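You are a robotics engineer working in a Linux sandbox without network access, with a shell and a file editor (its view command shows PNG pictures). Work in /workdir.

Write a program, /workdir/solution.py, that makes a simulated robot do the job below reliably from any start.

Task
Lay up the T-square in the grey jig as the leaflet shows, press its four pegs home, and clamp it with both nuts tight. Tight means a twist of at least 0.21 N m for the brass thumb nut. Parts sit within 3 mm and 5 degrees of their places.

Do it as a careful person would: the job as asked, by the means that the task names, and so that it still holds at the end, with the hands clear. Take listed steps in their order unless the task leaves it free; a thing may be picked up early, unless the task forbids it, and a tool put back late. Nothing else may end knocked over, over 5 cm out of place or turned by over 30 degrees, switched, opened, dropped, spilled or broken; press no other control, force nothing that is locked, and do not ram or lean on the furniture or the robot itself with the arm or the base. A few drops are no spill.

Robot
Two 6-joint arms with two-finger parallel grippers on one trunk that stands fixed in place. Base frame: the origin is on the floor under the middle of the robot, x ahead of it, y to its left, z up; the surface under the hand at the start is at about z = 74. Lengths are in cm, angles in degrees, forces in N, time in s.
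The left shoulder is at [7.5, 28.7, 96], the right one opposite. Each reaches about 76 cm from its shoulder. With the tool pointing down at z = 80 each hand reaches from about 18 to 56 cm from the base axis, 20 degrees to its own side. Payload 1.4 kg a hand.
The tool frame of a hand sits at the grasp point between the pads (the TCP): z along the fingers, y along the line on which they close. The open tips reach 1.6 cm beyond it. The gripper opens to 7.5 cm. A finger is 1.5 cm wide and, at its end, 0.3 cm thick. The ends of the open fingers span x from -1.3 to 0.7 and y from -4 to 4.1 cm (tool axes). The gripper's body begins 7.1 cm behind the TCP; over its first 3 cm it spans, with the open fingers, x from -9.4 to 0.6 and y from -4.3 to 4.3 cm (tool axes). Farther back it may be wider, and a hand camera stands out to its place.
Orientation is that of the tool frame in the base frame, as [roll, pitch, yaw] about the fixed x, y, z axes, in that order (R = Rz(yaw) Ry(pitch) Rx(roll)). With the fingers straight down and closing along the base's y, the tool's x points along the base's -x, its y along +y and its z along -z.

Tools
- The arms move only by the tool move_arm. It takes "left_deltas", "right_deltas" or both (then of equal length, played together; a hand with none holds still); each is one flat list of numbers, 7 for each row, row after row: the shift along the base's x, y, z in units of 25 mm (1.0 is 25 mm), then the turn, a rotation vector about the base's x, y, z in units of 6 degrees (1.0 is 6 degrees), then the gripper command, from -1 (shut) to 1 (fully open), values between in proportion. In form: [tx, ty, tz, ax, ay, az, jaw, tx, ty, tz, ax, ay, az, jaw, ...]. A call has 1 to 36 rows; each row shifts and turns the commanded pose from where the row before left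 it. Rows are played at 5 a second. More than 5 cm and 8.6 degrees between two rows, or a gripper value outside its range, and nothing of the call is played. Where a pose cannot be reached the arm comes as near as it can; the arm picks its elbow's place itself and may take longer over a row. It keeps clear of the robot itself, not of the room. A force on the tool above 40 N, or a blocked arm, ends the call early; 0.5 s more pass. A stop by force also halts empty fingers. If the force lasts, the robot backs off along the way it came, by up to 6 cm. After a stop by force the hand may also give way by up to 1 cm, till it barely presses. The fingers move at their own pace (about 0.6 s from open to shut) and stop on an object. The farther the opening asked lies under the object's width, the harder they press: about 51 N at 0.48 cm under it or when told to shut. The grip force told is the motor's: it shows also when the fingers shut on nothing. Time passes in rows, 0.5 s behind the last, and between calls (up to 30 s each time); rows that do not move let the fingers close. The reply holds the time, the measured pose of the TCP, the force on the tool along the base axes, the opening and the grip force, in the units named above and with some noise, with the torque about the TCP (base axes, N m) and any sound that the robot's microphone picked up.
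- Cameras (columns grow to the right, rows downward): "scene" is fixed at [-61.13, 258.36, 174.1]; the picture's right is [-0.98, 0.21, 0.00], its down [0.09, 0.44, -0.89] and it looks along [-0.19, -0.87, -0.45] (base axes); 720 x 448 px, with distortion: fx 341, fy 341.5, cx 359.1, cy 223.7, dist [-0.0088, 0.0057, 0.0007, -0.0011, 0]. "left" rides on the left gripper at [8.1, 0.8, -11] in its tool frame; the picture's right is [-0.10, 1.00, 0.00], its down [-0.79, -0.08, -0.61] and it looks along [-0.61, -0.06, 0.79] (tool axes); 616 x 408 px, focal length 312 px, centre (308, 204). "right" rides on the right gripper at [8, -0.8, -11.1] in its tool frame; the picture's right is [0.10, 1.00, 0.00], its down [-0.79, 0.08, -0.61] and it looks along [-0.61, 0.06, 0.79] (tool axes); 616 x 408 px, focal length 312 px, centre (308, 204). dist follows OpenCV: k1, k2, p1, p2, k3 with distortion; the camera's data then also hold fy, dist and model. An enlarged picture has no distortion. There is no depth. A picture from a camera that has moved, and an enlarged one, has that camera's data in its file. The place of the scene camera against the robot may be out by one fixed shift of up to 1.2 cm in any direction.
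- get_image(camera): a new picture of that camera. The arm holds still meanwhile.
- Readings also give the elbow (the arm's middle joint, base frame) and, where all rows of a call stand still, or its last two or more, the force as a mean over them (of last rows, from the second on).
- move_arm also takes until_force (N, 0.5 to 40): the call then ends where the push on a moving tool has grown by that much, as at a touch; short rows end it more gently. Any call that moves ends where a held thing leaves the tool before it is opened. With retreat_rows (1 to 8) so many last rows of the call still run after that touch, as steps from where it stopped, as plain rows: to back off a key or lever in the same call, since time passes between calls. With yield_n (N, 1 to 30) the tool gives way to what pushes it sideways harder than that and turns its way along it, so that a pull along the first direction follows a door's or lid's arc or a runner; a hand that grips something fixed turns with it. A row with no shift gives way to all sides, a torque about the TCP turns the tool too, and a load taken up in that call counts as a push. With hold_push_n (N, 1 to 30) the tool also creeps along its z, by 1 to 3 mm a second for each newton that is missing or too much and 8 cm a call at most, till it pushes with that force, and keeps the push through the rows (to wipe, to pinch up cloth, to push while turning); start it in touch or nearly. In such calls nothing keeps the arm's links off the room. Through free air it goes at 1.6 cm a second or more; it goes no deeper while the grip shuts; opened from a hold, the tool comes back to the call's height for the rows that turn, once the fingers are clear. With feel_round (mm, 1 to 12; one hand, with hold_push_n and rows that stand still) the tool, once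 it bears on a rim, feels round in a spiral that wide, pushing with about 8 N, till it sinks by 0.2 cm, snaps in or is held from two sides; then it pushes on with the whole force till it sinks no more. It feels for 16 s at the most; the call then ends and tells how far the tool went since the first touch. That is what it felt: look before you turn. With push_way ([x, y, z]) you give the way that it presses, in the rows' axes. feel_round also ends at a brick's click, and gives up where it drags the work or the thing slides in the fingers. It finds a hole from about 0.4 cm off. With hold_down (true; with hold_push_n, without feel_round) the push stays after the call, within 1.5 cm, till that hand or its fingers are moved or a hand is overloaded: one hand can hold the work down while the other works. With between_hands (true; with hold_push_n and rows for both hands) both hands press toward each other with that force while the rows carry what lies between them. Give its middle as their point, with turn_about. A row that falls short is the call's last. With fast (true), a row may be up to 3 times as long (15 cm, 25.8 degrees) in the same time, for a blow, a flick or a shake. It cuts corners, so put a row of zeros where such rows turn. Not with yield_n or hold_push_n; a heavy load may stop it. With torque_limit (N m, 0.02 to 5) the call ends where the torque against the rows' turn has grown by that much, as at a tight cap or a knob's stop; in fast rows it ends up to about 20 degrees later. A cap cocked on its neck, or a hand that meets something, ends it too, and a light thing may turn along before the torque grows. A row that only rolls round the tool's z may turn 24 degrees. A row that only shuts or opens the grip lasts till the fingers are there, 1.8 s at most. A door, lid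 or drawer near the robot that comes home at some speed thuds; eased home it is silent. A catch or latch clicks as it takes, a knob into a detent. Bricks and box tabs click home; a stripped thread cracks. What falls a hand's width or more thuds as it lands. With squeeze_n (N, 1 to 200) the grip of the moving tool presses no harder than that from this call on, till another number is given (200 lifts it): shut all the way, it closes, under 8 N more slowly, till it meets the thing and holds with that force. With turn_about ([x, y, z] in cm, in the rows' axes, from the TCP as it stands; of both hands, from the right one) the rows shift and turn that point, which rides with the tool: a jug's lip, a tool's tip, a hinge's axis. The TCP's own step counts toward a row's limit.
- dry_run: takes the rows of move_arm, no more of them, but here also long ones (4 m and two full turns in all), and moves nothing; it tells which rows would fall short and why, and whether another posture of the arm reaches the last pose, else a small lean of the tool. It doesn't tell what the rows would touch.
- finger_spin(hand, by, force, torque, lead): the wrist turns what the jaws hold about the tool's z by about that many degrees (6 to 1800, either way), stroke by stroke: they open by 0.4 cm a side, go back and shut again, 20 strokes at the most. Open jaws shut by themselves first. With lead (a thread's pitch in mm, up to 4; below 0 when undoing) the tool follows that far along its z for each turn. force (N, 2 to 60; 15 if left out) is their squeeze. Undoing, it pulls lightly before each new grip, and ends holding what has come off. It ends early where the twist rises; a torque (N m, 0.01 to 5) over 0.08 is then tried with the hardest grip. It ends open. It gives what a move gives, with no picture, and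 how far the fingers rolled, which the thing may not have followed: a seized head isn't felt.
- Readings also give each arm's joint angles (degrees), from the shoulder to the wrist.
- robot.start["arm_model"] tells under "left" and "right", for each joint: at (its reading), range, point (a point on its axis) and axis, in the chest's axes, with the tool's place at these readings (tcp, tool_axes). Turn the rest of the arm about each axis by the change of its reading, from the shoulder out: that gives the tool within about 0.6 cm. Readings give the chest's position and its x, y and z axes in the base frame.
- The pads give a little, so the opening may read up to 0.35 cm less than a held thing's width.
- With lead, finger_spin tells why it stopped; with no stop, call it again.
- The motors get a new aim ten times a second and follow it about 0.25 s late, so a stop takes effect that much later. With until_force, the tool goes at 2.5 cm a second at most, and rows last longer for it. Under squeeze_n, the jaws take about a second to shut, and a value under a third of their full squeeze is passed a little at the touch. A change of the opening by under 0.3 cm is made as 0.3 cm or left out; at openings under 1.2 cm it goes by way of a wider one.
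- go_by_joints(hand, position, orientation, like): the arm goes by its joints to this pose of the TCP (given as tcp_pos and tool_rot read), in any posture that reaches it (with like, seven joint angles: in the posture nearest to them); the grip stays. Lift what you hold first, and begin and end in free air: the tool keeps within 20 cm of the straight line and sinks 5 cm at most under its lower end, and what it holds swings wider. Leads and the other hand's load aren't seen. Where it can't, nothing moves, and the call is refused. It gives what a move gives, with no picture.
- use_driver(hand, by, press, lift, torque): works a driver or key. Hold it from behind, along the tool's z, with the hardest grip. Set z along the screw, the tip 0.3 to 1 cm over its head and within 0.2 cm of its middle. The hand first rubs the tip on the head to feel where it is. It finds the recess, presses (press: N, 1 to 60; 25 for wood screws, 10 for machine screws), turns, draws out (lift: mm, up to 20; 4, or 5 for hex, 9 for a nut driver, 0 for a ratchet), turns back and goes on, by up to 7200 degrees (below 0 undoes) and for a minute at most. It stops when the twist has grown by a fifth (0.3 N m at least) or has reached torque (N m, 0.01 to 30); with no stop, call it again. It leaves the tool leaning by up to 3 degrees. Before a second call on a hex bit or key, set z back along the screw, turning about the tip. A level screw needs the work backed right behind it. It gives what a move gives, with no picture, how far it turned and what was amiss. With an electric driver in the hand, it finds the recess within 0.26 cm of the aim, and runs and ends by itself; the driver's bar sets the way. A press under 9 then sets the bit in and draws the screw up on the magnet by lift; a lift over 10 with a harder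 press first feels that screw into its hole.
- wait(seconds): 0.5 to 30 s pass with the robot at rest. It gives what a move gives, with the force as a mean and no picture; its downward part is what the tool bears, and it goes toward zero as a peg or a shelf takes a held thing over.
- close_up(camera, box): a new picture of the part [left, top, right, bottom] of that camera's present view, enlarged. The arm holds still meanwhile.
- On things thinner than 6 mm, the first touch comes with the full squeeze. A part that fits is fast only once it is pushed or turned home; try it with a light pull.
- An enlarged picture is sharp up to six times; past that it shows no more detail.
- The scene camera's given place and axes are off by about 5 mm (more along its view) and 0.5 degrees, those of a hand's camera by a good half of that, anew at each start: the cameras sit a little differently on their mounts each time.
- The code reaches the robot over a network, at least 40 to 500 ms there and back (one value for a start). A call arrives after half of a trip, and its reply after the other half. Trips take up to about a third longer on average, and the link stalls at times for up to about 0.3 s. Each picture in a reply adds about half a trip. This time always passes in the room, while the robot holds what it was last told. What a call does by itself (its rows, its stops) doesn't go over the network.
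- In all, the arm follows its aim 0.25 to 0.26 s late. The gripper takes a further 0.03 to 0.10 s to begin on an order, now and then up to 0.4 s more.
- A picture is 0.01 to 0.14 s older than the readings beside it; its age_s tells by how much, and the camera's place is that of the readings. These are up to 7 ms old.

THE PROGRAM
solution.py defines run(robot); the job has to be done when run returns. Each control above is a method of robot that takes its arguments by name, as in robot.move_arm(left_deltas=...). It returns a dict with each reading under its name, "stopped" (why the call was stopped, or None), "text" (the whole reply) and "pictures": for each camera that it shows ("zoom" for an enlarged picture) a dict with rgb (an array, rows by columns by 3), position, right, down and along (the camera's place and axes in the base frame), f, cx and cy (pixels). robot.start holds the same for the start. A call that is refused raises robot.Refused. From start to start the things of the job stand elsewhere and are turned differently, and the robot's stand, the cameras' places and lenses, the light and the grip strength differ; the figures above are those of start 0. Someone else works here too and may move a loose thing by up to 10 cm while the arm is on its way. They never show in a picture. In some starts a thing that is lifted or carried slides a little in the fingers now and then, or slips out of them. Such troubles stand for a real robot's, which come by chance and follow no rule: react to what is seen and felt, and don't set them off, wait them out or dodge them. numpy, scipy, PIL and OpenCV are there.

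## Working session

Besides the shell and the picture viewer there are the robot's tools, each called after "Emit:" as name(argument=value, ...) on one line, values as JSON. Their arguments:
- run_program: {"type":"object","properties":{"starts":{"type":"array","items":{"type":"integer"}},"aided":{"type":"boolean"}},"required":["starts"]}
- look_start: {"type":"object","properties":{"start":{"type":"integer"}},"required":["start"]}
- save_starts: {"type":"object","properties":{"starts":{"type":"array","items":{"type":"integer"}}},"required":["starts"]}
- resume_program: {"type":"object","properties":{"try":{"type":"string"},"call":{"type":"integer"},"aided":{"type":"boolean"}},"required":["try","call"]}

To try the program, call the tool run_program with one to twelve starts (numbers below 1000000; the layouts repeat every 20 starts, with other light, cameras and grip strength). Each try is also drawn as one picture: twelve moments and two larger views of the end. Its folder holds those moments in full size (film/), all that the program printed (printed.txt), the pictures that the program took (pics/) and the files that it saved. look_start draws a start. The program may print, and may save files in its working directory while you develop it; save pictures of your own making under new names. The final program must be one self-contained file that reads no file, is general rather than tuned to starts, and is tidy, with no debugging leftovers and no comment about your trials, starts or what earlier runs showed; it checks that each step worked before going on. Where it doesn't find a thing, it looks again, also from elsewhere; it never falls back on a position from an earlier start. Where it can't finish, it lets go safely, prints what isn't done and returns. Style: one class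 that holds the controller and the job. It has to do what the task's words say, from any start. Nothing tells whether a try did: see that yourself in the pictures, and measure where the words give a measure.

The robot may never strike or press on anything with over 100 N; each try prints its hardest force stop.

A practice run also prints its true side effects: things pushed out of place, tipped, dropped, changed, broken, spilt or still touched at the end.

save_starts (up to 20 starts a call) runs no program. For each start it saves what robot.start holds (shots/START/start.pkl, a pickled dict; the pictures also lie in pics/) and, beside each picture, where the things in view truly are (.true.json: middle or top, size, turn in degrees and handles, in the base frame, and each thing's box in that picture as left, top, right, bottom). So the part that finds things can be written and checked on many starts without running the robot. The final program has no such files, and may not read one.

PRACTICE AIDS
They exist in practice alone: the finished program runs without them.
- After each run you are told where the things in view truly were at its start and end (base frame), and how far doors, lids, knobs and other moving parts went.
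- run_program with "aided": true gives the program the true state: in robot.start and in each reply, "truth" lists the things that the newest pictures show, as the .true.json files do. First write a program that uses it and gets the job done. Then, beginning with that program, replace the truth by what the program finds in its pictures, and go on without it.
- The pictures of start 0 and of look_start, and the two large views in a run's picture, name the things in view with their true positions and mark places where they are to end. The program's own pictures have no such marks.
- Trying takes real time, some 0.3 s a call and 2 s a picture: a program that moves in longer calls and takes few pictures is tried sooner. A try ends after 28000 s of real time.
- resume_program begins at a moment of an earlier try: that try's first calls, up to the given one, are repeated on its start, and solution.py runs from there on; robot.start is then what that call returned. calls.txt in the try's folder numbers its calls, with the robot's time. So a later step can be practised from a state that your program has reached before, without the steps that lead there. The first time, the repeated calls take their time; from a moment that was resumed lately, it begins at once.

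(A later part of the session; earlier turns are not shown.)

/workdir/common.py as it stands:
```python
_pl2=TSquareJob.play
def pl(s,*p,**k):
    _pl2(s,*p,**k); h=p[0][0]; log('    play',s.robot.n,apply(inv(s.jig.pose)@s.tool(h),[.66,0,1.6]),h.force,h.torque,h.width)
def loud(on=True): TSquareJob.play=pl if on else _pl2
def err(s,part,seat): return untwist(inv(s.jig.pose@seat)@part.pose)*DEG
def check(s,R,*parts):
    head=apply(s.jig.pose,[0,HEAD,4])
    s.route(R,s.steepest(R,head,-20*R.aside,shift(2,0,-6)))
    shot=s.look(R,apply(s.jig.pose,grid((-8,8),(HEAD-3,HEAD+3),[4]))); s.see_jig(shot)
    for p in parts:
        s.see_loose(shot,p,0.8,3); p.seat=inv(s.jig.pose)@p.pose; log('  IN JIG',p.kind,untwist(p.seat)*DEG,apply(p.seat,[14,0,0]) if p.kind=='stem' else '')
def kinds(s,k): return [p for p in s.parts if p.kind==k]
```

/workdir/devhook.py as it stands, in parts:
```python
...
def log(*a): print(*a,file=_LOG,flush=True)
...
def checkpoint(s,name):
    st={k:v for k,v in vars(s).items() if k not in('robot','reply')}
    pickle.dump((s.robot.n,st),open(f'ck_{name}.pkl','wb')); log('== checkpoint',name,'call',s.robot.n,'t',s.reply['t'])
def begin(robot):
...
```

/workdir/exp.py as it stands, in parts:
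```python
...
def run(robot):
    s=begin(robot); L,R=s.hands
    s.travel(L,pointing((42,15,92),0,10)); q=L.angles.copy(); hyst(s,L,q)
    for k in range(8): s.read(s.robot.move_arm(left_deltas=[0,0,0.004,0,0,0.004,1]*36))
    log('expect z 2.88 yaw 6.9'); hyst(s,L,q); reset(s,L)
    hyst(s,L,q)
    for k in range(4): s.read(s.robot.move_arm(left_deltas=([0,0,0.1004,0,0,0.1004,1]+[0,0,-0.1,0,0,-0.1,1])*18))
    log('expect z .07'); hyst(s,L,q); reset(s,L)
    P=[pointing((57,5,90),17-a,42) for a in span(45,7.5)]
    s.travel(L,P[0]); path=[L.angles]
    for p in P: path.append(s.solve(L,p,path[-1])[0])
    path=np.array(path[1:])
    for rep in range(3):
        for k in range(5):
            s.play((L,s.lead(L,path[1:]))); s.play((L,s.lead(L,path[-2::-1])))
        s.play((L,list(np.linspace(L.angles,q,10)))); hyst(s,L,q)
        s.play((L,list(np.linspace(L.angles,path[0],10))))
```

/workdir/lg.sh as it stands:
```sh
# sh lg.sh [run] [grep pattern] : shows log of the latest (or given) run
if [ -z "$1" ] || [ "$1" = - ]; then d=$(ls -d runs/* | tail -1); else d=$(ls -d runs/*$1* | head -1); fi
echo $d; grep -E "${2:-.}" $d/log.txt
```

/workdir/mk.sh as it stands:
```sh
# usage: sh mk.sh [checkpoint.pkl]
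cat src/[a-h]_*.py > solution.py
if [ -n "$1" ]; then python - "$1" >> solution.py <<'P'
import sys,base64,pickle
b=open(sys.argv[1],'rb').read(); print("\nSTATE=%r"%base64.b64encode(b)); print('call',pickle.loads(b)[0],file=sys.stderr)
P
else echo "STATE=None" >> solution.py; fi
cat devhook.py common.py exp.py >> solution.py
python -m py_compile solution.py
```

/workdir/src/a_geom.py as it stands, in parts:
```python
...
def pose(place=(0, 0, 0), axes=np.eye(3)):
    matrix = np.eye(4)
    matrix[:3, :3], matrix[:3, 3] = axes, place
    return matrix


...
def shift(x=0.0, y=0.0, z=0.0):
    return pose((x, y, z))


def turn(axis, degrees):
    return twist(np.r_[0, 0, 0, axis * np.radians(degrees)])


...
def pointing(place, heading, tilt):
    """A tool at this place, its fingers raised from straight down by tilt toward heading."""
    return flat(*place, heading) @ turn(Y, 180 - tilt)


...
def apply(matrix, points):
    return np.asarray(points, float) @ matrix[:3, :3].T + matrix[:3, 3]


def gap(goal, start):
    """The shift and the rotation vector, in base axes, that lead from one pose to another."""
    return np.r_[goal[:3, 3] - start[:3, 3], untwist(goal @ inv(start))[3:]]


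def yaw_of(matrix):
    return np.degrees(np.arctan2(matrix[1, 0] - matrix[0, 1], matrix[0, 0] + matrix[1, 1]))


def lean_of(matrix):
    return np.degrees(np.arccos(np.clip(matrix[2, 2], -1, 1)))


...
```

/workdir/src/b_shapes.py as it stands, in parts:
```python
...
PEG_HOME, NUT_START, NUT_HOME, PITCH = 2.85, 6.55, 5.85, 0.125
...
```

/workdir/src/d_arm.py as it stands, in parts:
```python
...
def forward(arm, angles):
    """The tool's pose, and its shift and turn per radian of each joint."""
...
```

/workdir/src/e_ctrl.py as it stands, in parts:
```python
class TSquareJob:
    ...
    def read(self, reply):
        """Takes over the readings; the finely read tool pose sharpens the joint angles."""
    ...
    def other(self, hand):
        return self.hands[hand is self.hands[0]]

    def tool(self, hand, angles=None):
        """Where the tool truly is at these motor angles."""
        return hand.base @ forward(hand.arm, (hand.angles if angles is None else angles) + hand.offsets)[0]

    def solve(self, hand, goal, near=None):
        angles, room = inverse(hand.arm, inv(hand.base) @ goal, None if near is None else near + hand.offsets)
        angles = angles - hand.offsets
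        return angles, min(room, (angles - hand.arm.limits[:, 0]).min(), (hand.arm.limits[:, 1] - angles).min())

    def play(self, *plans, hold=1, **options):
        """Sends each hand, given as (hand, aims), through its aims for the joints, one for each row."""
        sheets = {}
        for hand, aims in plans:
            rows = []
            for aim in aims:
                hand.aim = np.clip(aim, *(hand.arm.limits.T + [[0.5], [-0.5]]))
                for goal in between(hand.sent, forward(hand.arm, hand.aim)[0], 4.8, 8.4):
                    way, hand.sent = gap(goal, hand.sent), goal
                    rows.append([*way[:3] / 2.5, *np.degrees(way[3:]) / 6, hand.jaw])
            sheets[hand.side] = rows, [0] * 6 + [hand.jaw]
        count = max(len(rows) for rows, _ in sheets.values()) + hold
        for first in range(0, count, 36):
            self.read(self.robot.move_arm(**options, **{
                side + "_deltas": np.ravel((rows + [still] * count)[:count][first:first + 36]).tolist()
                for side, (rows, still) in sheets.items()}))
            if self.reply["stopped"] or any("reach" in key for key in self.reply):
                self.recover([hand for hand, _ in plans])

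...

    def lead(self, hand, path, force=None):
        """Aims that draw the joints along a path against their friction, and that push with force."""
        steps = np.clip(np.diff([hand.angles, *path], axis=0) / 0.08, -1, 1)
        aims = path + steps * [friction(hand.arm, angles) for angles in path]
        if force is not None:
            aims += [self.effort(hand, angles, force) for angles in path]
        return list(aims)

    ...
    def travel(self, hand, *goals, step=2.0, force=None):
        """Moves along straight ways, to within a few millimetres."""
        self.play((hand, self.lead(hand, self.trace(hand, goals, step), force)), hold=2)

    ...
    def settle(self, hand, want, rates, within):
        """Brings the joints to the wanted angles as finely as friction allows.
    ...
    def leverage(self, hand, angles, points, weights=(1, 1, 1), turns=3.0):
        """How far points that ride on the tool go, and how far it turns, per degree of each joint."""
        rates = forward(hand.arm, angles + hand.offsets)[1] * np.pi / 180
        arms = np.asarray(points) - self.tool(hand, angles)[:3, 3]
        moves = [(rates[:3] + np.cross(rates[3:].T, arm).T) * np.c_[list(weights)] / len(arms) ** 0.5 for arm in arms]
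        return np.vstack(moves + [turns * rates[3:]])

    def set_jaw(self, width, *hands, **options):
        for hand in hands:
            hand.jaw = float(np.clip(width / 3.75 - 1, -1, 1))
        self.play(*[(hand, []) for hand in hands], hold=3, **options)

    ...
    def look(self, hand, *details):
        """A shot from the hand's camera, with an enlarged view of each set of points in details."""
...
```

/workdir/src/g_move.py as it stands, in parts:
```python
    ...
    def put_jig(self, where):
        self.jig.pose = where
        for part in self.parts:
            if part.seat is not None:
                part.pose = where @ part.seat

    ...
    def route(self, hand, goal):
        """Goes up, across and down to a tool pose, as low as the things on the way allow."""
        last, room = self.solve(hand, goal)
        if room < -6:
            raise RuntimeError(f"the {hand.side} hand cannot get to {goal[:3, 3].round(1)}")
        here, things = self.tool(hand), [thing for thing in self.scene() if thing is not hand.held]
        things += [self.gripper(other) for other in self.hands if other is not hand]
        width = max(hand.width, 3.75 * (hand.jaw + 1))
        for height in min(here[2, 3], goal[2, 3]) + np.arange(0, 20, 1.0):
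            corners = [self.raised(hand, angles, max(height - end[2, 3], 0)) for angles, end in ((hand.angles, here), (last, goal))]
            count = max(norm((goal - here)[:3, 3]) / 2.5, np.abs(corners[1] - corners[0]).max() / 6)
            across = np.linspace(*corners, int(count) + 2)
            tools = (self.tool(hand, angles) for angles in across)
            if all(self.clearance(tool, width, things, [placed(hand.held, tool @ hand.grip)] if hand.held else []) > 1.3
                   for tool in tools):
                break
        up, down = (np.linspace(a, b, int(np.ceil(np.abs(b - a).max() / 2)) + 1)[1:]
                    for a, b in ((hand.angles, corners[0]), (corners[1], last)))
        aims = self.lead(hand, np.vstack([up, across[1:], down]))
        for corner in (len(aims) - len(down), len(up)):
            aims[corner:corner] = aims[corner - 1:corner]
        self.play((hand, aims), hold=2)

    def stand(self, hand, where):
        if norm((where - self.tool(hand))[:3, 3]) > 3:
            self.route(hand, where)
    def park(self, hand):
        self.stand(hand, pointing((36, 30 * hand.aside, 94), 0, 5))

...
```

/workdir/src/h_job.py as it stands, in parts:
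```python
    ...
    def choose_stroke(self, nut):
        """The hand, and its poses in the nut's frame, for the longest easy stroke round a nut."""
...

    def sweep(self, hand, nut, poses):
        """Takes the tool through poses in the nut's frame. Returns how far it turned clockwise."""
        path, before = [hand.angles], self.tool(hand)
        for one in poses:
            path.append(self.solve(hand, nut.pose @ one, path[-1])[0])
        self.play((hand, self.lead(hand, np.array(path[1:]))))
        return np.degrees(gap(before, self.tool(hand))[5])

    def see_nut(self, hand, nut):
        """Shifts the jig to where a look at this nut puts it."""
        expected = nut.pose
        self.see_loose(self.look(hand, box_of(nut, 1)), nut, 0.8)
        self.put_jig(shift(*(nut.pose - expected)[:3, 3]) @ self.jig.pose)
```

Emit:
run_program(starts=[7])

```text
start 7: the program crashed; ended at 147 s after 31 calls; force stops 0; side effects: none; picture: runs/044_start7/film.png
truly, at the start (base frame, cm): dark head cheek middle [54.5, 24.0, 76.3], turned -90.0 degrees; long stem middle [70.9, -6.5, 76.0], turned -90.0 degrees; red head cheek middle [54.5, 32.0, 76.1], turned -90.0 degrees; clamping bar middle [57.5, 16.2, 76.4], turned -90.0 degrees; filler block middle [67.5, -29.0, 76.0], turned -90.0 degrees; filler block middle [67.5, -37.0, 76.0], turned -90.0 degrees; brass thumb nut middle [49.5, -29.0, 75.6], turned -90.0 degrees; brass thumb nut middle [49.5, -37.0, 75.6], turned -90.0 degrees; birch peg middle [58.0, -27.5, 76.3], turned -90.0 degrees; birch peg middle [58.0, -32.0, 76.3], turned -90.0 degrees; birch peg middle [58.0, -36.5, 76.3], turned -90.0 degrees; birch peg middle [58.0, -41.0, 76.3], turned -90.0 degrees; squaring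 jig middle [54.3, -6.5, 78.4], turned -90.0 degrees; square board middle [58.5, -5.0, 74.9], turned -90.0 degrees
truly, at the end (base frame, cm): dark head cheek middle [54.5, 24.0, 76.3], turned -90.0 degrees; long stem middle [70.9, -6.5, 76.0], turned -90.0 degrees; red head cheek middle [54.5, 32.0, 76.1], turned -90.0 degrees; clamping bar middle [57.5, 16.2, 76.4], turned -90.0 degrees; filler block middle [67.5, -29.0, 76.0], turned -90.0 degrees; filler block middle [67.5, -37.0, 76.0], turned -90.0 degrees; brass thumb nut middle [49.5, -29.0, 75.6], turned -90.0 degrees; brass thumb nut middle [49.5, -37.0, 75.6], turned -90.0 degrees; birch peg middle [58.0, -27.5, 76.3], turned -90.0 degrees; birch peg middle [58.0, -32.0, 76.3], turned -90.0 degrees; birch peg middle [58.0, -36.5, 76.3], turned -90.0 degrees; birch peg middle [58.0, -41.0, 76.3], turned -90.0 degrees; squaring jig middle [54.3, -6.5, 78.4], turned -90.0 degrees; square board middle [58.5, -5.0, 74.9], turned -90.0 degrees
Traceback (most recent call last):
  File "solution.py", line 1386, in run
    s.travel(L,P[0]); path=[L.angles]
    ~~~~~~~~^^^^^^^^
  File "solution.py", line 737, in travel
    self.play((hand, self.lead(hand, self.trace(hand, goals, step), force)), hold=2)
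                                     ~~~~~~~~~~^^^^^^^^^^^^^^^^^^^
  File "solution.py", line 731, in trace
    raise RuntimeError(f"the {hand.side} hand cannot get to {point[:3, 3].round(1)}")
RuntimeError: the left hand cannot get to [53.4  7.5 90.3]
```

```bash
cd /workdir && sh lg.sh
```

```text
runs/044_start7
left bias [ 0.05  0.12  0.18  0.02  0.03 -0.  ] [-0.11  0.02 -0.15  0.15  0.29 -0.04]
expect z 2.88 yaw 6.9
left bias [-0.22 -0.26 -5.92  7.05  0.78  5.48] [-0.1   0.03  2.76  0.19  0.43  5.74]
left bias [ 0.03  0.28  0.01  0.14 -0.01  0.06] [-0.09  0.   -0.18  0.14  0.4   0.02]
expect z .07
left bias [-0.05  0.21  0.1   0.17 -0.04  0.06] [-0.12  0.07 -0.17  0.13  0.46  0.1 ]
```

```bash
cd /workdir && python - <<'E'
s=open('exp.py').read()
a=s.index("    for k in range(8)"); b=s.index("    P=[pointing")
s=s[:a]+s[b:]
s=s.replace("pointing((57,5,90),17-a,42)","pointing((57,5,87),-28-a,42)")
s=s.replace("    s.travel(L,P[0]);","    s.play((L,list(np.linspace(L.angles,s.solve(L,P[0])[0],12))));")
open('exp.py','w').write(s)
E
sh mk.sh
```

```text
(no output)
```

Emit:
run_program(starts=[7])

```text
start 7: the program ran to its end; ended at 177 s after 54 calls; force stops 0; side effects: none; picture: runs/045_start7/film.png
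truly, at the start (base frame, cm): dark head cheek middle [54.5, 24.0, 76.3], turned -90.0 degrees; long stem middle [70.9, -6.5, 76.0], turned -90.0 degrees; red head cheek middle [54.5, 32.0, 76.1], turned -90.0 degrees; clamping bar middle [57.5, 16.2, 76.4], turned -90.0 degrees; filler block middle [67.5, -29.0, 76.0], turned -90.0 degrees; filler block middle [67.5, -37.0, 76.0], turned -90.0 degrees; brass thumb nut middle [49.5, -29.0, 75.6], turned -90.0 degrees; brass thumb nut middle [49.5, -37.0, 75.6], turned -90.0 degrees; birch peg middle [58.0, -27.5, 76.3], turned -90.0 degrees; birch peg middle [58.0, -32.0, 76.3], turned -90.0 degrees; birch peg middle [58.0, -36.5, 76.3], turned -90.0 degrees; birch peg middle [58.0, -41.0, 76.3], turned -90.0 degrees; squaring jig middle [54.3, -6.5, 78.4], turned -90.0 degrees; square board middle [58.5, -5.0, 74.9], turned -90.0 degrees
truly, at the end (base frame, cm): dark head cheek middle [54.5, 24.0, 76.3], turned -90.0 degrees; long stem middle [70.9, -6.5, 76.0], turned -90.0 degrees; red head cheek middle [54.5, 32.0, 76.1], turned -90.0 degrees; clamping bar middle [57.5, 16.2, 76.4], turned -90.0 degrees; filler block middle [67.5, -29.0, 76.0], turned -90.0 degrees; filler block middle [67.5, -37.0, 76.0], turned -90.0 degrees; brass thumb nut middle [49.5, -29.0, 75.6], turned -90.0 degrees; brass thumb nut middle [49.5, -37.0, 75.6], turned -90.0 degrees; birch peg middle [58.0, -27.5, 76.3], turned -90.0 degrees; birch peg middle [58.0, -32.0, 76.3], turned -90.0 degrees; birch peg middle [58.0, -36.5, 76.3], turned -90.0 degrees; birch peg middle [58.0, -41.0, 76.3], turned -90.0 degrees; squaring jig middle [54.3, -6.5, 78.4], turned -90.0 degrees; square board middle [58.5, -5.0, 74.9], turned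 -90.0 degrees; square leaflet middle [85.9, -0.2, 87.3], turned -90.0 degrees
```

```bash
cd /workdir && sh lg.sh
```

```text
runs/045_start7
left bias [ 0.    0.19  0.19  0.1  -0.06 -0.07] [-0.15  0.04 -0.2   0.14  0.47 -0.08]
left bias [ 0.17 -0.13  0.3   0.23  0.12  0.14] [-0.25  0.   -0.05  0.24  0.33 -0.02]
left bias [ 0.38 -0.75  0.87  0.16  0.4   0.35] [-0.46  0.01  0.11  0.41  0.11  0.02]
left bias [ 0.47 -1.05  1.03  0.27  0.52  0.48] [-0.56  0.01  0.23  0.5   0.04  0.08]
```

```bash
cd /workdir
python - <<'E'
s=open('src/e_ctrl.py').read()
a=s.index("            if self.reply[\"stopped\"] or any("); b=s.index("    def lead(")
s=s[:a]+'''            reason = self.reply["stopped"] or any("reach" in key for key in self.reply) and "a row fell short"
            if reason:
                for hand, _ in plans:
                    self.anchor(hand, hand.angles)
                raise RuntimeError(f"a move ended early: {reason}")

    def anchor(self, hand, aim):
        """Ties the robot's commanded pose, which creeps over many calls, to an aim where the hand stands."""
        hand.aim = np.clip(aim, *(hand.arm.limits.T + [[0.5], [-0.5]]))
        hand.sent = forward(hand.arm, hand.aim)[0]
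        self.read(self.robot.go_by_joints(
            hand=hand.side, position=hand.sent[:3, 3].tolist(), like=list(self.reply[hand.side + "_joint angles"]),
            orientation=Rotation.from_matrix(hand.sent[:3, :3]).as_euler("xyz", degrees=True).tolist()))

'''+s[b:]
open('src/e_ctrl.py','w').write(s)
s=open('src/g_move.py').read()
s=s.replace('''        self.play((hand, aims), hold=2)

    def stand''','''        self.play((hand, aims), hold=2)
        self.anchor(hand, hand.aim)

    def stand''')
open('src/g_move.py','w').write(s)
s=open('src/h_job.py').read()
s=s.replace("def sweep(self, hand, nut, poses):","def sweep(self, hand, nut, poses, **options):").replace("self.play((hand, self.lead(hand, np.array(path[1:]))))","self.play((hand, self.lead(hand, np.array(path[1:]))), **options)")
open('src/h_job.py','w').write(s)
E
cat > exp.py <<'E'
def screw(s,p,degrees,limit,squeeze=10):
    hand,poses=s.choose_stroke(p); log(hand.side,len(poses),180-lean_of(poses[0]),yaw_of(p.pose@poses[0]@turn(Y,180)))
    s.park(s.other(hand)); hand.jaw=4.9/3.75-1
    s.route(hand,shift(z=2.5)@p.pose@poses[0]); s.see_nut(hand,p); s.travel(hand,p.pose@poses[0],step=.8)
    for k in range(60):
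        if k%5==4: s.see_nut(hand,p)
        want=s.solve(hand,p.pose@poses[0],hand.angles)[0]
        s.settle(hand,want,s.leverage(hand,want,[p.pose[:3,3]],(.6,.6,1),2),0.24)
        s.set_jaw(0,hand,squeeze_n=squeeze); w0=hand.width; e0=apply(inv(p.pose)@s.tool(hand)@inv(poses[0]),[0,0,0])
        use=poses[:1+4*int(np.ceil(degrees/30-.4))]; before=s.tool(hand); stop=False
        try: s.sweep(hand,p,use[1:],torque_limit=limit)
        except RuntimeError as e: stop=True
        a=np.degrees(gap(before,s.tool(hand))[5]); degrees-=a
        log(k,s.robot.n,'t',s.reply['t'],'w',w0,hand.width,round(a,1),e0,apply(inv(p.pose)@s.tool(hand)@inv(use[-1]),[0,0,0]),hand.force,hand.torque)
        p.seat=shift(z=-a/360*PITCH)@p.seat; p.seat[2,3]=max(p.seat[2,3],NUT_HOME); s.put_jig(s.jig.pose)
        s.anchor(hand,hand.angles); s.set_jaw(4.9,hand)
        if degrees<15 or stop: break
        s.sweep(hand,p,use[-2::-1])
    s.travel(hand,shift(z=2.5)@s.tool(hand),step=1); log('left over',degrees)
def run(robot):
    s=begin(robot); L,R=s.hands
    near,far=sorted(kinds(s,'nut'),key=lambda p:p.seat[0,3])
    screw(s,far,1890,.15); checkpoint(s,'far_down')
    screw(s,near,1890,.15); checkpoint(s,'near_down')
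    screw(s,near,720,.15); checkpoint(s,'near_snug')
    s.look(L)
E
sh mk.sh runs/039_start7/ck_nut_near.pkl
```

```text
call 758
```

Emit:
resume_program(try="039_start7", call=758)

```text
start 7: the program ran to its end; ended at 1859 s after 267 calls; force stops 0; side effects: ts jig was pushed out of place; picture: runs/046_start7/film.png
truly, at the start (base frame, cm): dark head cheek middle [54.5, 24.0, 76.3], turned -90.0 degrees; long stem middle [70.9, -6.5, 76.0], turned -90.0 degrees; red head cheek middle [54.5, 32.0, 76.1], turned -90.0 degrees; clamping bar middle [57.5, 16.2, 76.4], turned -90.0 degrees; filler block middle [67.5, -29.0, 76.0], turned -90.0 degrees; filler block middle [67.5, -37.0, 76.0], turned -90.0 degrees; brass thumb nut middle [49.5, -29.0, 75.6], turned -90.0 degrees; brass thumb nut middle [49.5, -37.0, 75.6], turned -90.0 degrees; birch peg middle [58.0, -27.5, 76.3], turned -90.0 degrees; birch peg middle [58.0, -32.0, 76.3], turned -90.0 degrees; birch peg middle [58.0, -36.5, 76.3], turned -90.0 degrees; birch peg middle [58.0, -41.0, 76.3], turned -90.0 degrees; squaring jig middle [54.3, -6.5, 78.4], turned -90.0 degrees; square board middle [58.5, -5.0, 74.9], turned -90.0 degrees
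truly, at the end (base frame, cm): dark head cheek middle [48.1, 4.9, 78.0], turned -95.0 degrees; long stem middle [47.1, -7.2, 78.7], turned -95.0 degrees; red head cheek middle [48.1, 4.9, 79.2], turned -95.0 degrees; clamping bar middle [48.0, 4.8, 80.1], turned -95.0 degrees; filler block middle [52.9, 4.5, 78.7], turned -94.0 degrees; filler block middle [43.4, 5.3, 78.7], turned -95.0 degrees; brass thumb nut middle [57.9, 4.1, 81.6], turned 147.0 degrees; brass thumb nut middle [38.3, 5.7, 81.4], turned -86.0 degrees; birch peg middle [52.8, 4.5, 79.2], turned -60.0 degrees; birch peg middle [49.1, 4.8, 79.2], turned -85.0 degrees; birch peg middle [47.0, 5.0, 79.2], turned -84.0 degrees; birch peg middle [43.3, 5.3, 79.2], turned -9.0 degrees; squaring jig middle [47.2, -6.6, 78.4], turned -95.0 degrees; square board middle [58.5, -5.0, 74.9], turned -90.0 degrees
```

```bash
cd /workdir && sh lg.sh | cut -c1-220
```

```text
runs/046_start7
left 13 42.0 16.88346555031081
   see [764] l nut 0.85/2 [ 0.28  0.35 -0.34 -0.35  0.25 -6.28]
0 768 t 1236.6 w 2.73 2.75 88.4 [ 0.04 -0.19 -0.06] [ 0.22 -0.29 -0.13] [-2.5  0.5 -0.3] [-0.06  0.13  0.08]
1 774 t 1251.5 w 2.73 2.75 89.1 [-0.14 -0.1   0.  ] [ 0.24 -0.01 -0.09] [-3.7  1.6 -0.1] [0.01 0.11 0.03]
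2 780 t 1265.9 w 2.75 2.75 88.9 [-0.13 -0.07 -0.03] [ 0.21  0.   -0.14] [-3.   1.3 -0.6] [-0.01  0.11  0.09]
3 786 t 1280.6 w 2.73 2.75 89.2 [-0.1  -0.06 -0.04] [ 0.23 -0.03 -0.09] [-3.7  0.5  0.3] [-0.01  0.08  0.06]
   see [791] l nut 0.80/2 [-0.16 -0.38  0.04 -0.53 -0.06 -8.98]
4 794 t 1295.4 w 2.73 2.73 88.3 [-0.11  0.3  -0.05] [ 0.31  0.4  -0.12] [-3.6  1.5  0.3] [-0.01  0.09  0.05]
5 800 t 1310.5 w 2.73 2.73 89.4 [-0.09  0.34  0.  ] [ 0.25  0.36 -0.08] [-2.6  1.7 -0.1] [0.   0.1  0.08]
6 806 t 1325.5 w 2.75 2.75 88.3 [-0.07  0.27 -0.  ] [ 0.29  0.32 -0.1 ] [-4.6  1.5  0.4] [-0.03  0.1   0.02]
7 812 t 1340.3 w 2.73 2.73 89.1 [-0.07  0.24 -0.09] [ 0.3   0.32 -0.15] [-3.   0.7  0.4] [-0.01  0.13  0.04]
8 817 t 1353.0 w 2.73 2.73 88.8 [-0.04  0.23 -0.29] [ 0.36  0.25 -0.32] [-4.1  2.2 -0.5] [-0.03  0.1   0.05]
   see [822] l nut 0.80/2 [-0.05 -0.03 -0.04 -0.48  0.14 -8.21]
9 824 t 1366.6 w 2.73 2.73 88.6 [-0.01  0.24 -0.28] [ 0.39  0.3  -0.29] [-2.6  1.3  0.2] [0.01 0.15 0.02]
10 830 t 1382.4 w 2.73 2.73 88.8 [-0.12  0.34 -0.04] [ 0.33  0.46 -0.11] [-4.1  0.9 -0.4] [0.02 0.1  0.06]
11 836 t 1396.8 w 2.73 2.73 88.9 [-0.11  0.31 -0.06] [ 0.33  0.46 -0.14] [-3.7  0.5  0.8] [0.05 0.07 0.04]
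12 843 t 1413.6 w 2.75 2.75 88.4 [-0.05  0.3  -0.11] [ 0.39  0.4  -0.18] [-4.1  1.9  0.5] [-0.01  0.09  0.08]
13 849 t 1427.9 w 2.73 2.75 89.0 [-0.14  0.31 -0.01] [ 0.33  0.45 -0.11] [-3.6  2.7  1.7] [0.02 0.07 0.04]
   see [854] l nut 0.82/2 [ 0.05 -0.03 -0.   -0.47  0.04 -8.25]
14 857 t 1443.7 w 2.73 2.75 89.1 [-0.1   0.33 -0.06] [ 0.3   0.45 -0.14] [-2.7  1.6  0.3] [0.01 0.04 0.02]
15 863 t 1460.0 w 2.73 2.73 89.2 [-0.08  0.25  0.01] [ 0.36  0.35 -0.02] [-3.9  0.9  1.1] [0.08 0.03 0.04]
16 869 t 1475.0 w 2.73 2.73 89.2 [-0.1   0.29 -0.06] [ 0.34  0.41 -0.14] [-3.7  2.3  0.3] [0.01 0.09 0.07]
17 876 t 1492.2 w 2.75 2.75 89.1 [-0.03  0.22 -0.07] [ 0.35  0.32 -0.17] [-2.3  1.   0.3] [-0.02  0.1   0.04]
18 883 t 1509.9 w 2.73 2.73 89.0 [ 0.07  0.17 -0.02] [ 0.36  0.21 -0.12] [-3.7  1.   0.4] [0.02 0.12 0.01]
   see [888] l nut 0.82/2 [ 0.03 -0.1   0.07 -0.47 -0.04 -8.64]
19 892 t 1527.7 w 2.73 2.75 88.3 [-0.04  0.32 -0.08] [ 0.31  0.36 -0.15] [-3.3  0.7  0.8] [0.   0.13 0.05]
20 898 t 1542.8 w 2.73 2.75 88.8 [-0.07  0.36 -0.02] [ 0.32  0.38 -0.1 ] [-4.5  1.2  0.4] [0.01 0.1  0.09]
21 904 t 1555.9 w 2.73 2.73 29.2 [-0.06  0.36 -0.05] [ 0.11  0.43 -0.07] [ 1.9 -1.2  0.5] [-0.05 -0.03  0.06]
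left over -4.966239395401022
== checkpoint far_down call 907 t 1560.1
left 17 14.000000000000028 22.53759553834014
   see [911] l nut 0.86/2 [ 0.22  0.03 -0.05  0.31 -0.07 -4.91]
0 914 t 1576.8 w 2.93 2.75 119.4 [ 0.    0.14 -0.34] [ 0.1  -0.45 -0.36] [-1.1  1.3 -2. ] [0.06 0.01 0.08]
1 919 t 1590.7 w 2.93 2.93 119.6 [-0.09 -0.05 -0.1 ] [-0.15 -0.05 -0.17] [-2.   1.8  0.1] [-0.01 -0.09  0.02]
2 924 t 1605.0 w 2.93 2.9 119.6 [-0.08 -0.03 -0.11] [-0.15 -0.06 -0.17] [-1.5  1.7 -0.8] [0.04 0.   0.08]
3 929 t 1618.9 w 2.75 2.75 119.8 [-0.07 -0.07 -0.09] [-0.13 -0.09 -0.14] [-1.3  1.6 -0.2] [ 0.03 -0.04  0.05]
   see [934] l nut 0.86/2 [-0.01  0.03 -0.05  0.39 -0.03  5.58]
4 936 t 1633.7 w 2.93 2.93 119.8 [-0.07 -0.07 -0.09] [-0.12 -0.03 -0.13] [-1.3  1.6 -0.5] [-0.01 -0.1   0.08]
5 941 t 1647.5 w 2.93 2.9 119.4 [-0.07 -0.1  -0.14] [-0.12 -0.11 -0.19] [-1.6  1.3 -0.2] [ 0.   -0.06  0.07]
6 946 t 1661.8 w 2.75 2.75 119.6 [-0.06 -0.05 -0.09] [-0.1  -0.15 -0.13] [-2.   1.8 -0.2] [ 0.09 -0.01  0.06]
7 951 t 1675.5 w 2.9 2.9 119.6 [-0.07 -0.04 -0.08] [-0.11 -0.05 -0.14] [-2.5  1.7  1. ] [-0.01 -0.05  0.06]
8 956 t 1689.3 w 2.93 2.75 119.4 [-0.06 -0.05 -0.07] [-0.03 -0.2  -0.11] [-2.1  1.6  0.5] [ 0.02 -0.05  0.06]
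   see [961] l nut 0.85/2 [ 0.01  0.06 -0.    0.34  0.01 -5.8 ]
9 963 t 1704.4 w 2.93 2.93 119.4 [-0.04 -0.09 -0.16] [-0.12 -0.17 -0.19] [-1.9  2.3 -0.3] [ 0.   -0.04  0.03]
10 968 t 1718.1 w 2.93 2.93 119.7 [-0.05 -0.1  -0.12] [-0.1  -0.23 -0.15] [-1.1  1.5 -0.3] [-0.01 -0.06  0.08]
11 973 t 1731.8 w 2.75 2.75 119.5 [-0.04 -0.11 -0.13] [-0.12 -0.17 -0.15] [-1.   1.3 -0.2] [0.09 0.12 0.03]
12 978 t 1746.0 w 2.9 2.9 119.5 [-0.07 -0.11 -0.12] [-0.11 -0.09 -0.17] [-3.3  1.5  0.1] [-0.02 -0.11  0.04]
13 983 t 1760.1 w 2.93 2.93 119.4 [-0.02 -0.07 -0.14] [-0.08 -0.17 -0.16] [-1.8  1.6 -0.8] [-0.01 -0.09  0.08]
   see [988] l nut 0.85/2 [ 0.    0.01  0.02  0.36 -0.08 -5.81]
14 990 t 1775.2 w 2.75 2.75 119.4 [ 0.   -0.06 -0.13] [-0.08 -0.19 -0.18] [-0.7  1.6  0.3] [0.05 0.07 0.04]
15 995 t 1788.6 w 2.93 2.93 89.3 [-0.02 -0.12 -0.09] [-0.11 -0.17 -0.1 ] [-1.4  2.   0.7] [-0.01 -0.04  0.05]
left over 7.557707634356234
== checkpoint near_down call 998 t 1792.8
left 17 14.0 22.377898059931187
   see [1002] l nut 0.85/2 [ 0.03 -0.05  0.02  0.27 -0.08 -6.11]
0 1005 t 1810.7 w 2.93 2.93 119.4 [ 0.03 -0.01 -0.35] [-0.05 -0.26 -0.37] [-0.9  1.8 -0.4] [0.03 0.02 0.07]
1 1010 t 1824.8 w 2.93 2.9 119.7 [-0.08 -0.07 -0.11] [-0.09 -0.18 -0.19] [-2.6  2.1  0. ] [0.03 0.01 0.05]
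2 1015 t 1838.5 w 2.75 2.73 119.3 [-0.04 -0.07 -0.1 ] [-0.11 -0.14 -0.13] [-2.3  0.9  0.7] [-0.1  -0.07  0.06]
   [stop] 1020 stopped in row 16 (left hand): the torque grew by the amount asked; the commanded pose is now the measured one
3 1021 t 1854.7 w 2.93 2.78 91.8 [-0.05 -0.03 -0.13] [ 0.17 -0.37 -0.16] [-0.9 -0.3  0.1] [-0.03  0.02  0.15]
left over 269.7539340558422
== checkpoint near_snug call 1024 t 1858.9
```

```bash
cd /workdir && cat > exp.py <<'E'
def tighten(s,p,limit):
    hand,poses=s.choose_stroke(p); log(hand.side,len(poses),180-lean_of(poses[0]),yaw_of(p.pose@poses[0]@turn(Y,180)))
    hand.jaw=4.9/3.75-1
    s.route(hand,shift(z=2.5)@p.pose@poses[0]); s.see_nut(hand,p); s.travel(hand,p.pose@poses[0],step=.8); tot=0; done=False
    for k in range(5):
        want=s.solve(hand,p.pose@poses[0],hand.angles)[0]
        s.settle(hand,want,s.leverage(hand,want,[p.pose[:3,3]],(.6,.6,1),2),0.24)
        s.set_jaw(0,hand,squeeze_n=200); before=s.tool(hand); log('grip',hand.width,hand.force,hand.torque)
        for a in np.arange(5,91,5.):
            s.sweep(hand,p,[turn(Z,-a+2.5)@poses[0],turn(Z,-a)@poses[0]]); b=np.degrees(gap(before,s.tool(hand))[5])
            log('  ',s.robot.n,a,round(tot+b,1),hand.width,apply(inv(p.pose)@s.tool(hand)@inv(turn(Z,-a)@poses[0]),[0,0,0]),hand.force,hand.torque)
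            if hand.torque[2]>limit: done=True; break
        tot+=b
        s.anchor(hand,hand.angles); s.set_jaw(4.9,hand)
        if done: break
        s.sweep(hand,p,poses[11::-1])
    s.travel(hand,shift(z=2.5)@s.tool(hand),step=1)
def run(robot):
    s=begin(robot); L,R=s.hands
    near,far=sorted(kinds(s,'nut'),key=lambda p:p.seat[0,3])
    tighten(s,far,.4); checkpoint(s,'far_t')
    tighten(s,near,.4); checkpoint(s,'near_t')
    tighten(s,far,.4); checkpoint(s,'far_t2')
E
sh mk.sh runs/046_start7/ck_near_snug.pkl
```

```text
call 1024
```

Emit:
resume_program(try="046_start7", call=1024)

```text
start 7: the program ran to its end; ended at 1974 s after 73 calls; force stops 0; side effects: ts jig was pushed out of place; picture: runs/047_start7/film.png
truly, at the start (base frame, cm): dark head cheek middle [54.5, 24.0, 76.3], turned -90.0 degrees; long stem middle [70.9, -6.5, 76.0], turned -90.0 degrees; red head cheek middle [54.5, 32.0, 76.1], turned -90.0 degrees; clamping bar middle [57.5, 16.2, 76.4], turned -90.0 degrees; filler block middle [67.5, -29.0, 76.0], turned -90.0 degrees; filler block middle [67.5, -37.0, 76.0], turned -90.0 degrees; brass thumb nut middle [49.5, -29.0, 75.6], turned -90.0 degrees; brass thumb nut middle [49.5, -37.0, 75.6], turned -90.0 degrees; birch peg middle [58.0, -27.5, 76.3], turned -90.0 degrees; birch peg middle [58.0, -32.0, 76.3], turned -90.0 degrees; birch peg middle [58.0, -36.5, 76.3], turned -90.0 degrees; birch peg middle [58.0, -41.0, 76.3], turned -90.0 degrees; squaring jig middle [54.3, -6.5, 78.4], turned -90.0 degrees; square board middle [58.5, -5.0, 74.9], turned -90.0 degrees
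truly, at the end (base frame, cm): dark head cheek middle [48.1, 4.9, 78.0], turned -95.0 degrees; long stem middle [47.2, -7.1, 78.7], turned -95.0 degrees; red head cheek middle [48.1, 4.9, 79.2], turned -95.0 degrees; clamping bar middle [48.0, 4.9, 80.1], turned -95.0 degrees; filler block middle [52.9, 4.5, 78.7], turned -94.0 degrees; filler block middle [43.4, 5.3, 78.7], turned -95.0 degrees; brass thumb nut middle [57.9, 4.2, 81.5], turned -49.0 degrees; brass thumb nut middle [38.4, 5.7, 81.4], turned -87.0 degrees; birch peg middle [52.9, 4.5, 79.2], turned -60.0 degrees; square board middle [58.5, -5.0, 74.9], turned -90.0 degrees; squaring jig middle [47.2, -6.5, 78.4], turned -95.0 degrees; square leaflet middle [85.9, -0.2, 87.3], turned -90.0 degrees
```

```bash
cd /workdir && sh lg.sh | cut -c1-160
```

```text
runs/047_start7
left 13 42.0 16.86043329139329
   see [1028] l nut 0.82/2 [ 0.31  0.28 -0.   -0.3   0.22 -8.96]
grip 2.67 [-3.   0.4  5.7] [-0.17 -0.06 -0.03]
   1031 5.0 4.3 2.67 [-0.25  0.05  0.24] [ 1.7 -2.1  0.5] [-0.08 -0.08  0.14]
   1032 10.0 9.2 2.67 [-0.2   0.05  0.25] [ 1.7 -0.9  1.2] [-0.17 -0.09  0.1 ]
   1033 15.0 14.2 2.67 [-0.19  0.07  0.24] [ 1.3 -1.   1.1] [-0.11 -0.03  0.1 ]
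   1034 20.0 19.3 2.67 [-0.16  0.08  0.22] [ 1.3 -1.6  1.3] [-0.13 -0.06  0.12]
   1035 25.0 24.1 2.67 [-0.11  0.08  0.22] [ 0.8 -1.8  1.7] [-0.14 -0.05  0.1 ]
   1036 30.0 29.4 2.67 [-0.1   0.08  0.23] [ 1.2 -0.5  1.4] [-0.09 -0.04  0.07]
   1037 35.0 34.4 2.67 [-0.06  0.11  0.25] [ 1.7 -1.8  0.8] [0.03 0.12 0.08]
   1038 40.0 38.9 2.67 [-0.05  0.11  0.21] [ 0.8 -1.2  1.6] [-0.03 -0.04  0.1 ]
   1039 45.0 44.4 2.67 [-0.02  0.13  0.18] [-0.1  0.5  3.1] [-0.07 -0.08  0.09]
   1040 50.0 49.2 2.67 [0.01 0.14 0.14] [-3.1  1.   3.1] [ 0.06 -0.01  0.09]
   1041 55.0 54.1 2.67 [0.08 0.14 0.15] [-5.9  1.5  2.3] [-0.06 -0.12  0.14]
   1042 60.0 59.1 2.67 [0.09 0.19 0.15] [-2.2  0.1  1.3] [0.07 0.05 0.14]
   1043 65.0 64.0 2.67 [0.12 0.17 0.15] [-4.4  1.6  1.5] [ 0.08 -0.01  0.09]
   1044 70.0 69.2 2.67 [0.17 0.2  0.12] [-4.9  1.1  1.9] [-0.01 -0.1   0.11]
   1045 75.0 73.6 2.67 [0.17 0.21 0.13] [-4.   1.2  1.2] [0.01 0.13 0.13]
   1046 80.0 78.7 2.67 [0.23 0.22 0.14] [-3.6  1.   0.7] [0.03 0.07 0.11]
   1047 85.0 83.8 2.67 [0.26 0.23 0.15] [-5.   0.8  0.9] [ 0.09 -0.02  0.14]
   1048 90.0 88.4 2.67 [0.3  0.17 0.15] [-4.5  1.4  0.6] [0.04 0.03 0.15]
grip 2.67 [ 0.9 -1.9  0.8] [-0.08  0.03  0.02]
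   1054 5.0 93.3 2.67 [-0.01  0.01  0.07] [ 2.6 -2.8 -0.2] [ 0.05 -0.13  0.14]
   1055 10.0 98.2 2.67 [0.   0.   0.08] [ 1.7 -1.8  0.1] [ 0.02 -0.16  0.16]
   1056 15.0 103.0 2.67 [ 0.04 -0.    0.06] [ 2.3 -2.3  0.7] [ 0.02 -0.14  0.15]
   1057 20.0 107.9 2.67 [ 0.06 -0.02  0.07] [ 2.  -1.6  0.3] [-0.05 -0.07  0.17]
   1058 25.0 112.9 2.67 [ 0.05 -0.03  0.05] [ 1.8 -2.4 -0.2] [-0.01 -0.08  0.18]
   1059 30.0 117.9 2.67 [ 0.07 -0.03  0.05] [ 2.1 -1.5  0.6] [-0.03 -0.06  0.18]
   1060 35.0 122.8 2.67 [ 0.08 -0.04  0.06] [ 3.3 -1.7  0.6] [-0.01  0.05  0.19]
   1061 40.0 127.8 2.67 [ 0.1  -0.04  0.06] [ 2.9 -2.3  0.3] [-0.01  0.08  0.17]
   1062 45.0 132.3 2.67 [ 0.12 -0.03  0.01] [-0.7  0.4  2.6] [-0.06 -0.12  0.22]
   1063 50.0 137.6 2.67 [ 0.14 -0.03 -0.04] [-2.2  1.2  1.4] [ 0.04 -0.05  0.23]
   1064 55.0 142.3 2.67 [ 0.17 -0.   -0.02] [-2.4  1.3  1. ] [0.02 0.07 0.23]
   1065 60.0 147.0 2.67 [ 0.17  0.01 -0.03] [-3.2  0.5  0.2] [0.05 0.1  0.26]
   1066 65.0 152.0 2.67 [ 0.19 -0.   -0.05] [-2.7  1.3  0.4] [-0.06 -0.03  0.32]
   1067 70.0 157.2 2.67 [ 0.21  0.03 -0.05] [-5.6  0.6  1.1] [-0.09 -0.18  0.3 ]
   1068 75.0 162.0 2.67 [ 0.24  0.05 -0.02] [-4.4  0.4  0.6] [0.07 0.01 0.34]
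   1069 80.0 167.1 2.67 [ 0.27  0.08 -0.03] [-3.4  0.8 -0.5] [0.09 0.15 0.34]
   1070 85.0 171.8 2.67 [ 0.28  0.05 -0.02] [-4.8  1.4  0. ] [-0.02 -0.03  0.4 ]
   1071 90.0 176.9 2.67 [ 0.29  0.05 -0.01] [-3.9  0.5  0.7] [0.09 0.09 0.44]
== checkpoint far_t call 1074 t 1933.2
left 17 14.0 23.00465187785718
   see [1078] l nut 0.85/2 [-0.1   0.32 -0.09  0.25 -0.07 -4.65]
grip 2.7 [-0.3  0.3  0.3] [ 0.01 -0.05  0.09]
   1082 5.0 1.2 2.7 [-0.01  0.07  0.13] [ 1.  -2.2  0.5] [0.08 0.01 0.66]
== checkpoint near_t call 1085 t 1953.0
left 13 42.0 16.944846289612123
   see [1089] l nut 0.88/2 [ 0.23  0.21  0.01 -0.35  0.34  2.88]
grip 2.7 [-1.7  1.4 -0.2] [-0.06 -0.01  0.1 ]
   1094 5.0 3.6 2.7 [ 0.13  0.05 -0.04] [ 3.2 -3.7 -0.3] [ 0.19 -0.1   0.41]
== checkpoint far_t2 call 1097 t 1973.5
```

```bash
cd /workdir && ls -la --time-style=full-iso runs/046_start7 runs/047_start7 | cut -c24- | head -50; tail -5 runs/047_start7/calls.txt; ls -d --time-style=full-iso -l runs/0[34]* | cut -c30-
```

```text
nt    4096 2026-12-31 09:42:00.206376867 +0000 .
nt    4096 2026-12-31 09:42:53.958378831 +0000 ..
nt   22131 1970-01-01 00:00:00.000000000 +0000 calls.txt
nt  530160 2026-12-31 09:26:30.924424067 +0000 ck_far_down.pkl
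nt  530126 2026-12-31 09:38:15.398691427 +0000 ck_near_down.pkl
nt  530126 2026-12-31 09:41:25.918225771 +0000 ck_near_snug.pkl
nt    4096 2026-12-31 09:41:59.866376854 +0000 film
nt 1310356 1970-01-01 00:00:00.000000000 +0000 film.png
nt    5643 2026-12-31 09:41:25.918225771 +0000 log.txt
nt    4096 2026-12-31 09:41:26.432424301 +0000 pics
nt       0 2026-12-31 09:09:13.254304976 +0000 printed.txt
nt  137785 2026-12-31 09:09:30.862841358 +0000 see_0764.pkl
nt  136916 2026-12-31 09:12:37.953413816 +0000 see_0791.pkl
nt  138481 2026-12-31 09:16:25.358768842 +0000 see_0822.pkl
nt  139047 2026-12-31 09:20:13.564592350 +0000 see_0854.pkl
nt  139057 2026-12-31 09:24:27.385471841 +0000 see_0888.pkl
nt  130082 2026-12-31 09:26:38.170737545 +0000 see_0911.pkl
nt  129306 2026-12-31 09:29:27.495754133 +0000 see_0934.pkl
nt  127573 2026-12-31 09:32:48.400698758 +0000 see_0961.pkl
nt  128905 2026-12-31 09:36:36.226365025 +0000 see_0988.pkl
nt  130056 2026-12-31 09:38:25.174643805 +0000 see_1002.pkl
nt  780028 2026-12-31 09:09:12.846770461 +0000 solution.py



nt    4096 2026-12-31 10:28:00.038477736 +0000 .
nt    4096 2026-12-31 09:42:53.958378831 +0000 ..
nt   23817 1970-01-01 00:00:00.000000000 +0000 calls.txt
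nt  530256 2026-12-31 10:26:00.193060572 +0000 ck_far_t.pkl
nt  530256 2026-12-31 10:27:18.711601892 +0000 ck_far_t2.pkl
nt  530256 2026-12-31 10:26:39.701219337 +0000 ck_near_t.pkl
nt    4096 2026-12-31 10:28:00.002477735 +0000 film
nt 1382853 1970-01-01 00:00:00.000000000 +0000 film.png
nt    3577 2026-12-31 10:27:18.711601892 +0000 log.txt
nt    4096 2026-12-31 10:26:49.667100863 +0000 pics
nt       0 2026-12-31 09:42:54.347366461 +0000 printed.txt
nt  133428 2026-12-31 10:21:28.500492906 +0000 see_1028.pkl
nt  132797 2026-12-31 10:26:11.420447503 +0000 see_1078.pkl
nt  135897 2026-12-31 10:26:49.755939678 +0000 see_1089.pkl
nt  779699 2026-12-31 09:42:53.967791713 +0000 solution.py
1093 1968.0 s move_arm
1094 1969.3 s move_arm
1095 1970.3 s go_by_joints
1096 1971.8 s move_arm
1097 1973.5 s move_arm
 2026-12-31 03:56:40.117619564 +0000 runs/030_start7
 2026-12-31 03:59:48.457626448 +0000 runs/031_start7
 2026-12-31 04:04:09.073635973 +0000 runs/032_start7
 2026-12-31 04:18:24.405667235 +0000 runs/033_start7
 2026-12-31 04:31:47.785696598 +0000 runs/034_start7
 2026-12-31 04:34:50.037703259 +0000 runs/035_start7
 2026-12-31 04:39:32.369713578 +0000 runs/036_start7
 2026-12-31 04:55:56.401749543 +0000 runs/037_start7
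 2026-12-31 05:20:12.745802772 +0000 runs/038_start7
 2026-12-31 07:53:13.058138305 +0000 runs/039_start7
 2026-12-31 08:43:38.166248870 +0000 runs/040_start7
 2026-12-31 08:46:41.730255579 +0000 runs/041_start7
 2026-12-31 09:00:50.270286592 +0000 runs/042_start7
 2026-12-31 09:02:49.390290946 +0000 runs/043_start3
 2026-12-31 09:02:47.478290876 +0000 runs/043_start7
 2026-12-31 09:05:28.766296771 +0000 runs/044_start7
 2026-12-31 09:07:59.870302294 +0000 runs/045_start7
 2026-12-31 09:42:00.206376867 +0000 runs/046_start7
 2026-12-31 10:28:00.038477736 +0000 runs/047_start7
```

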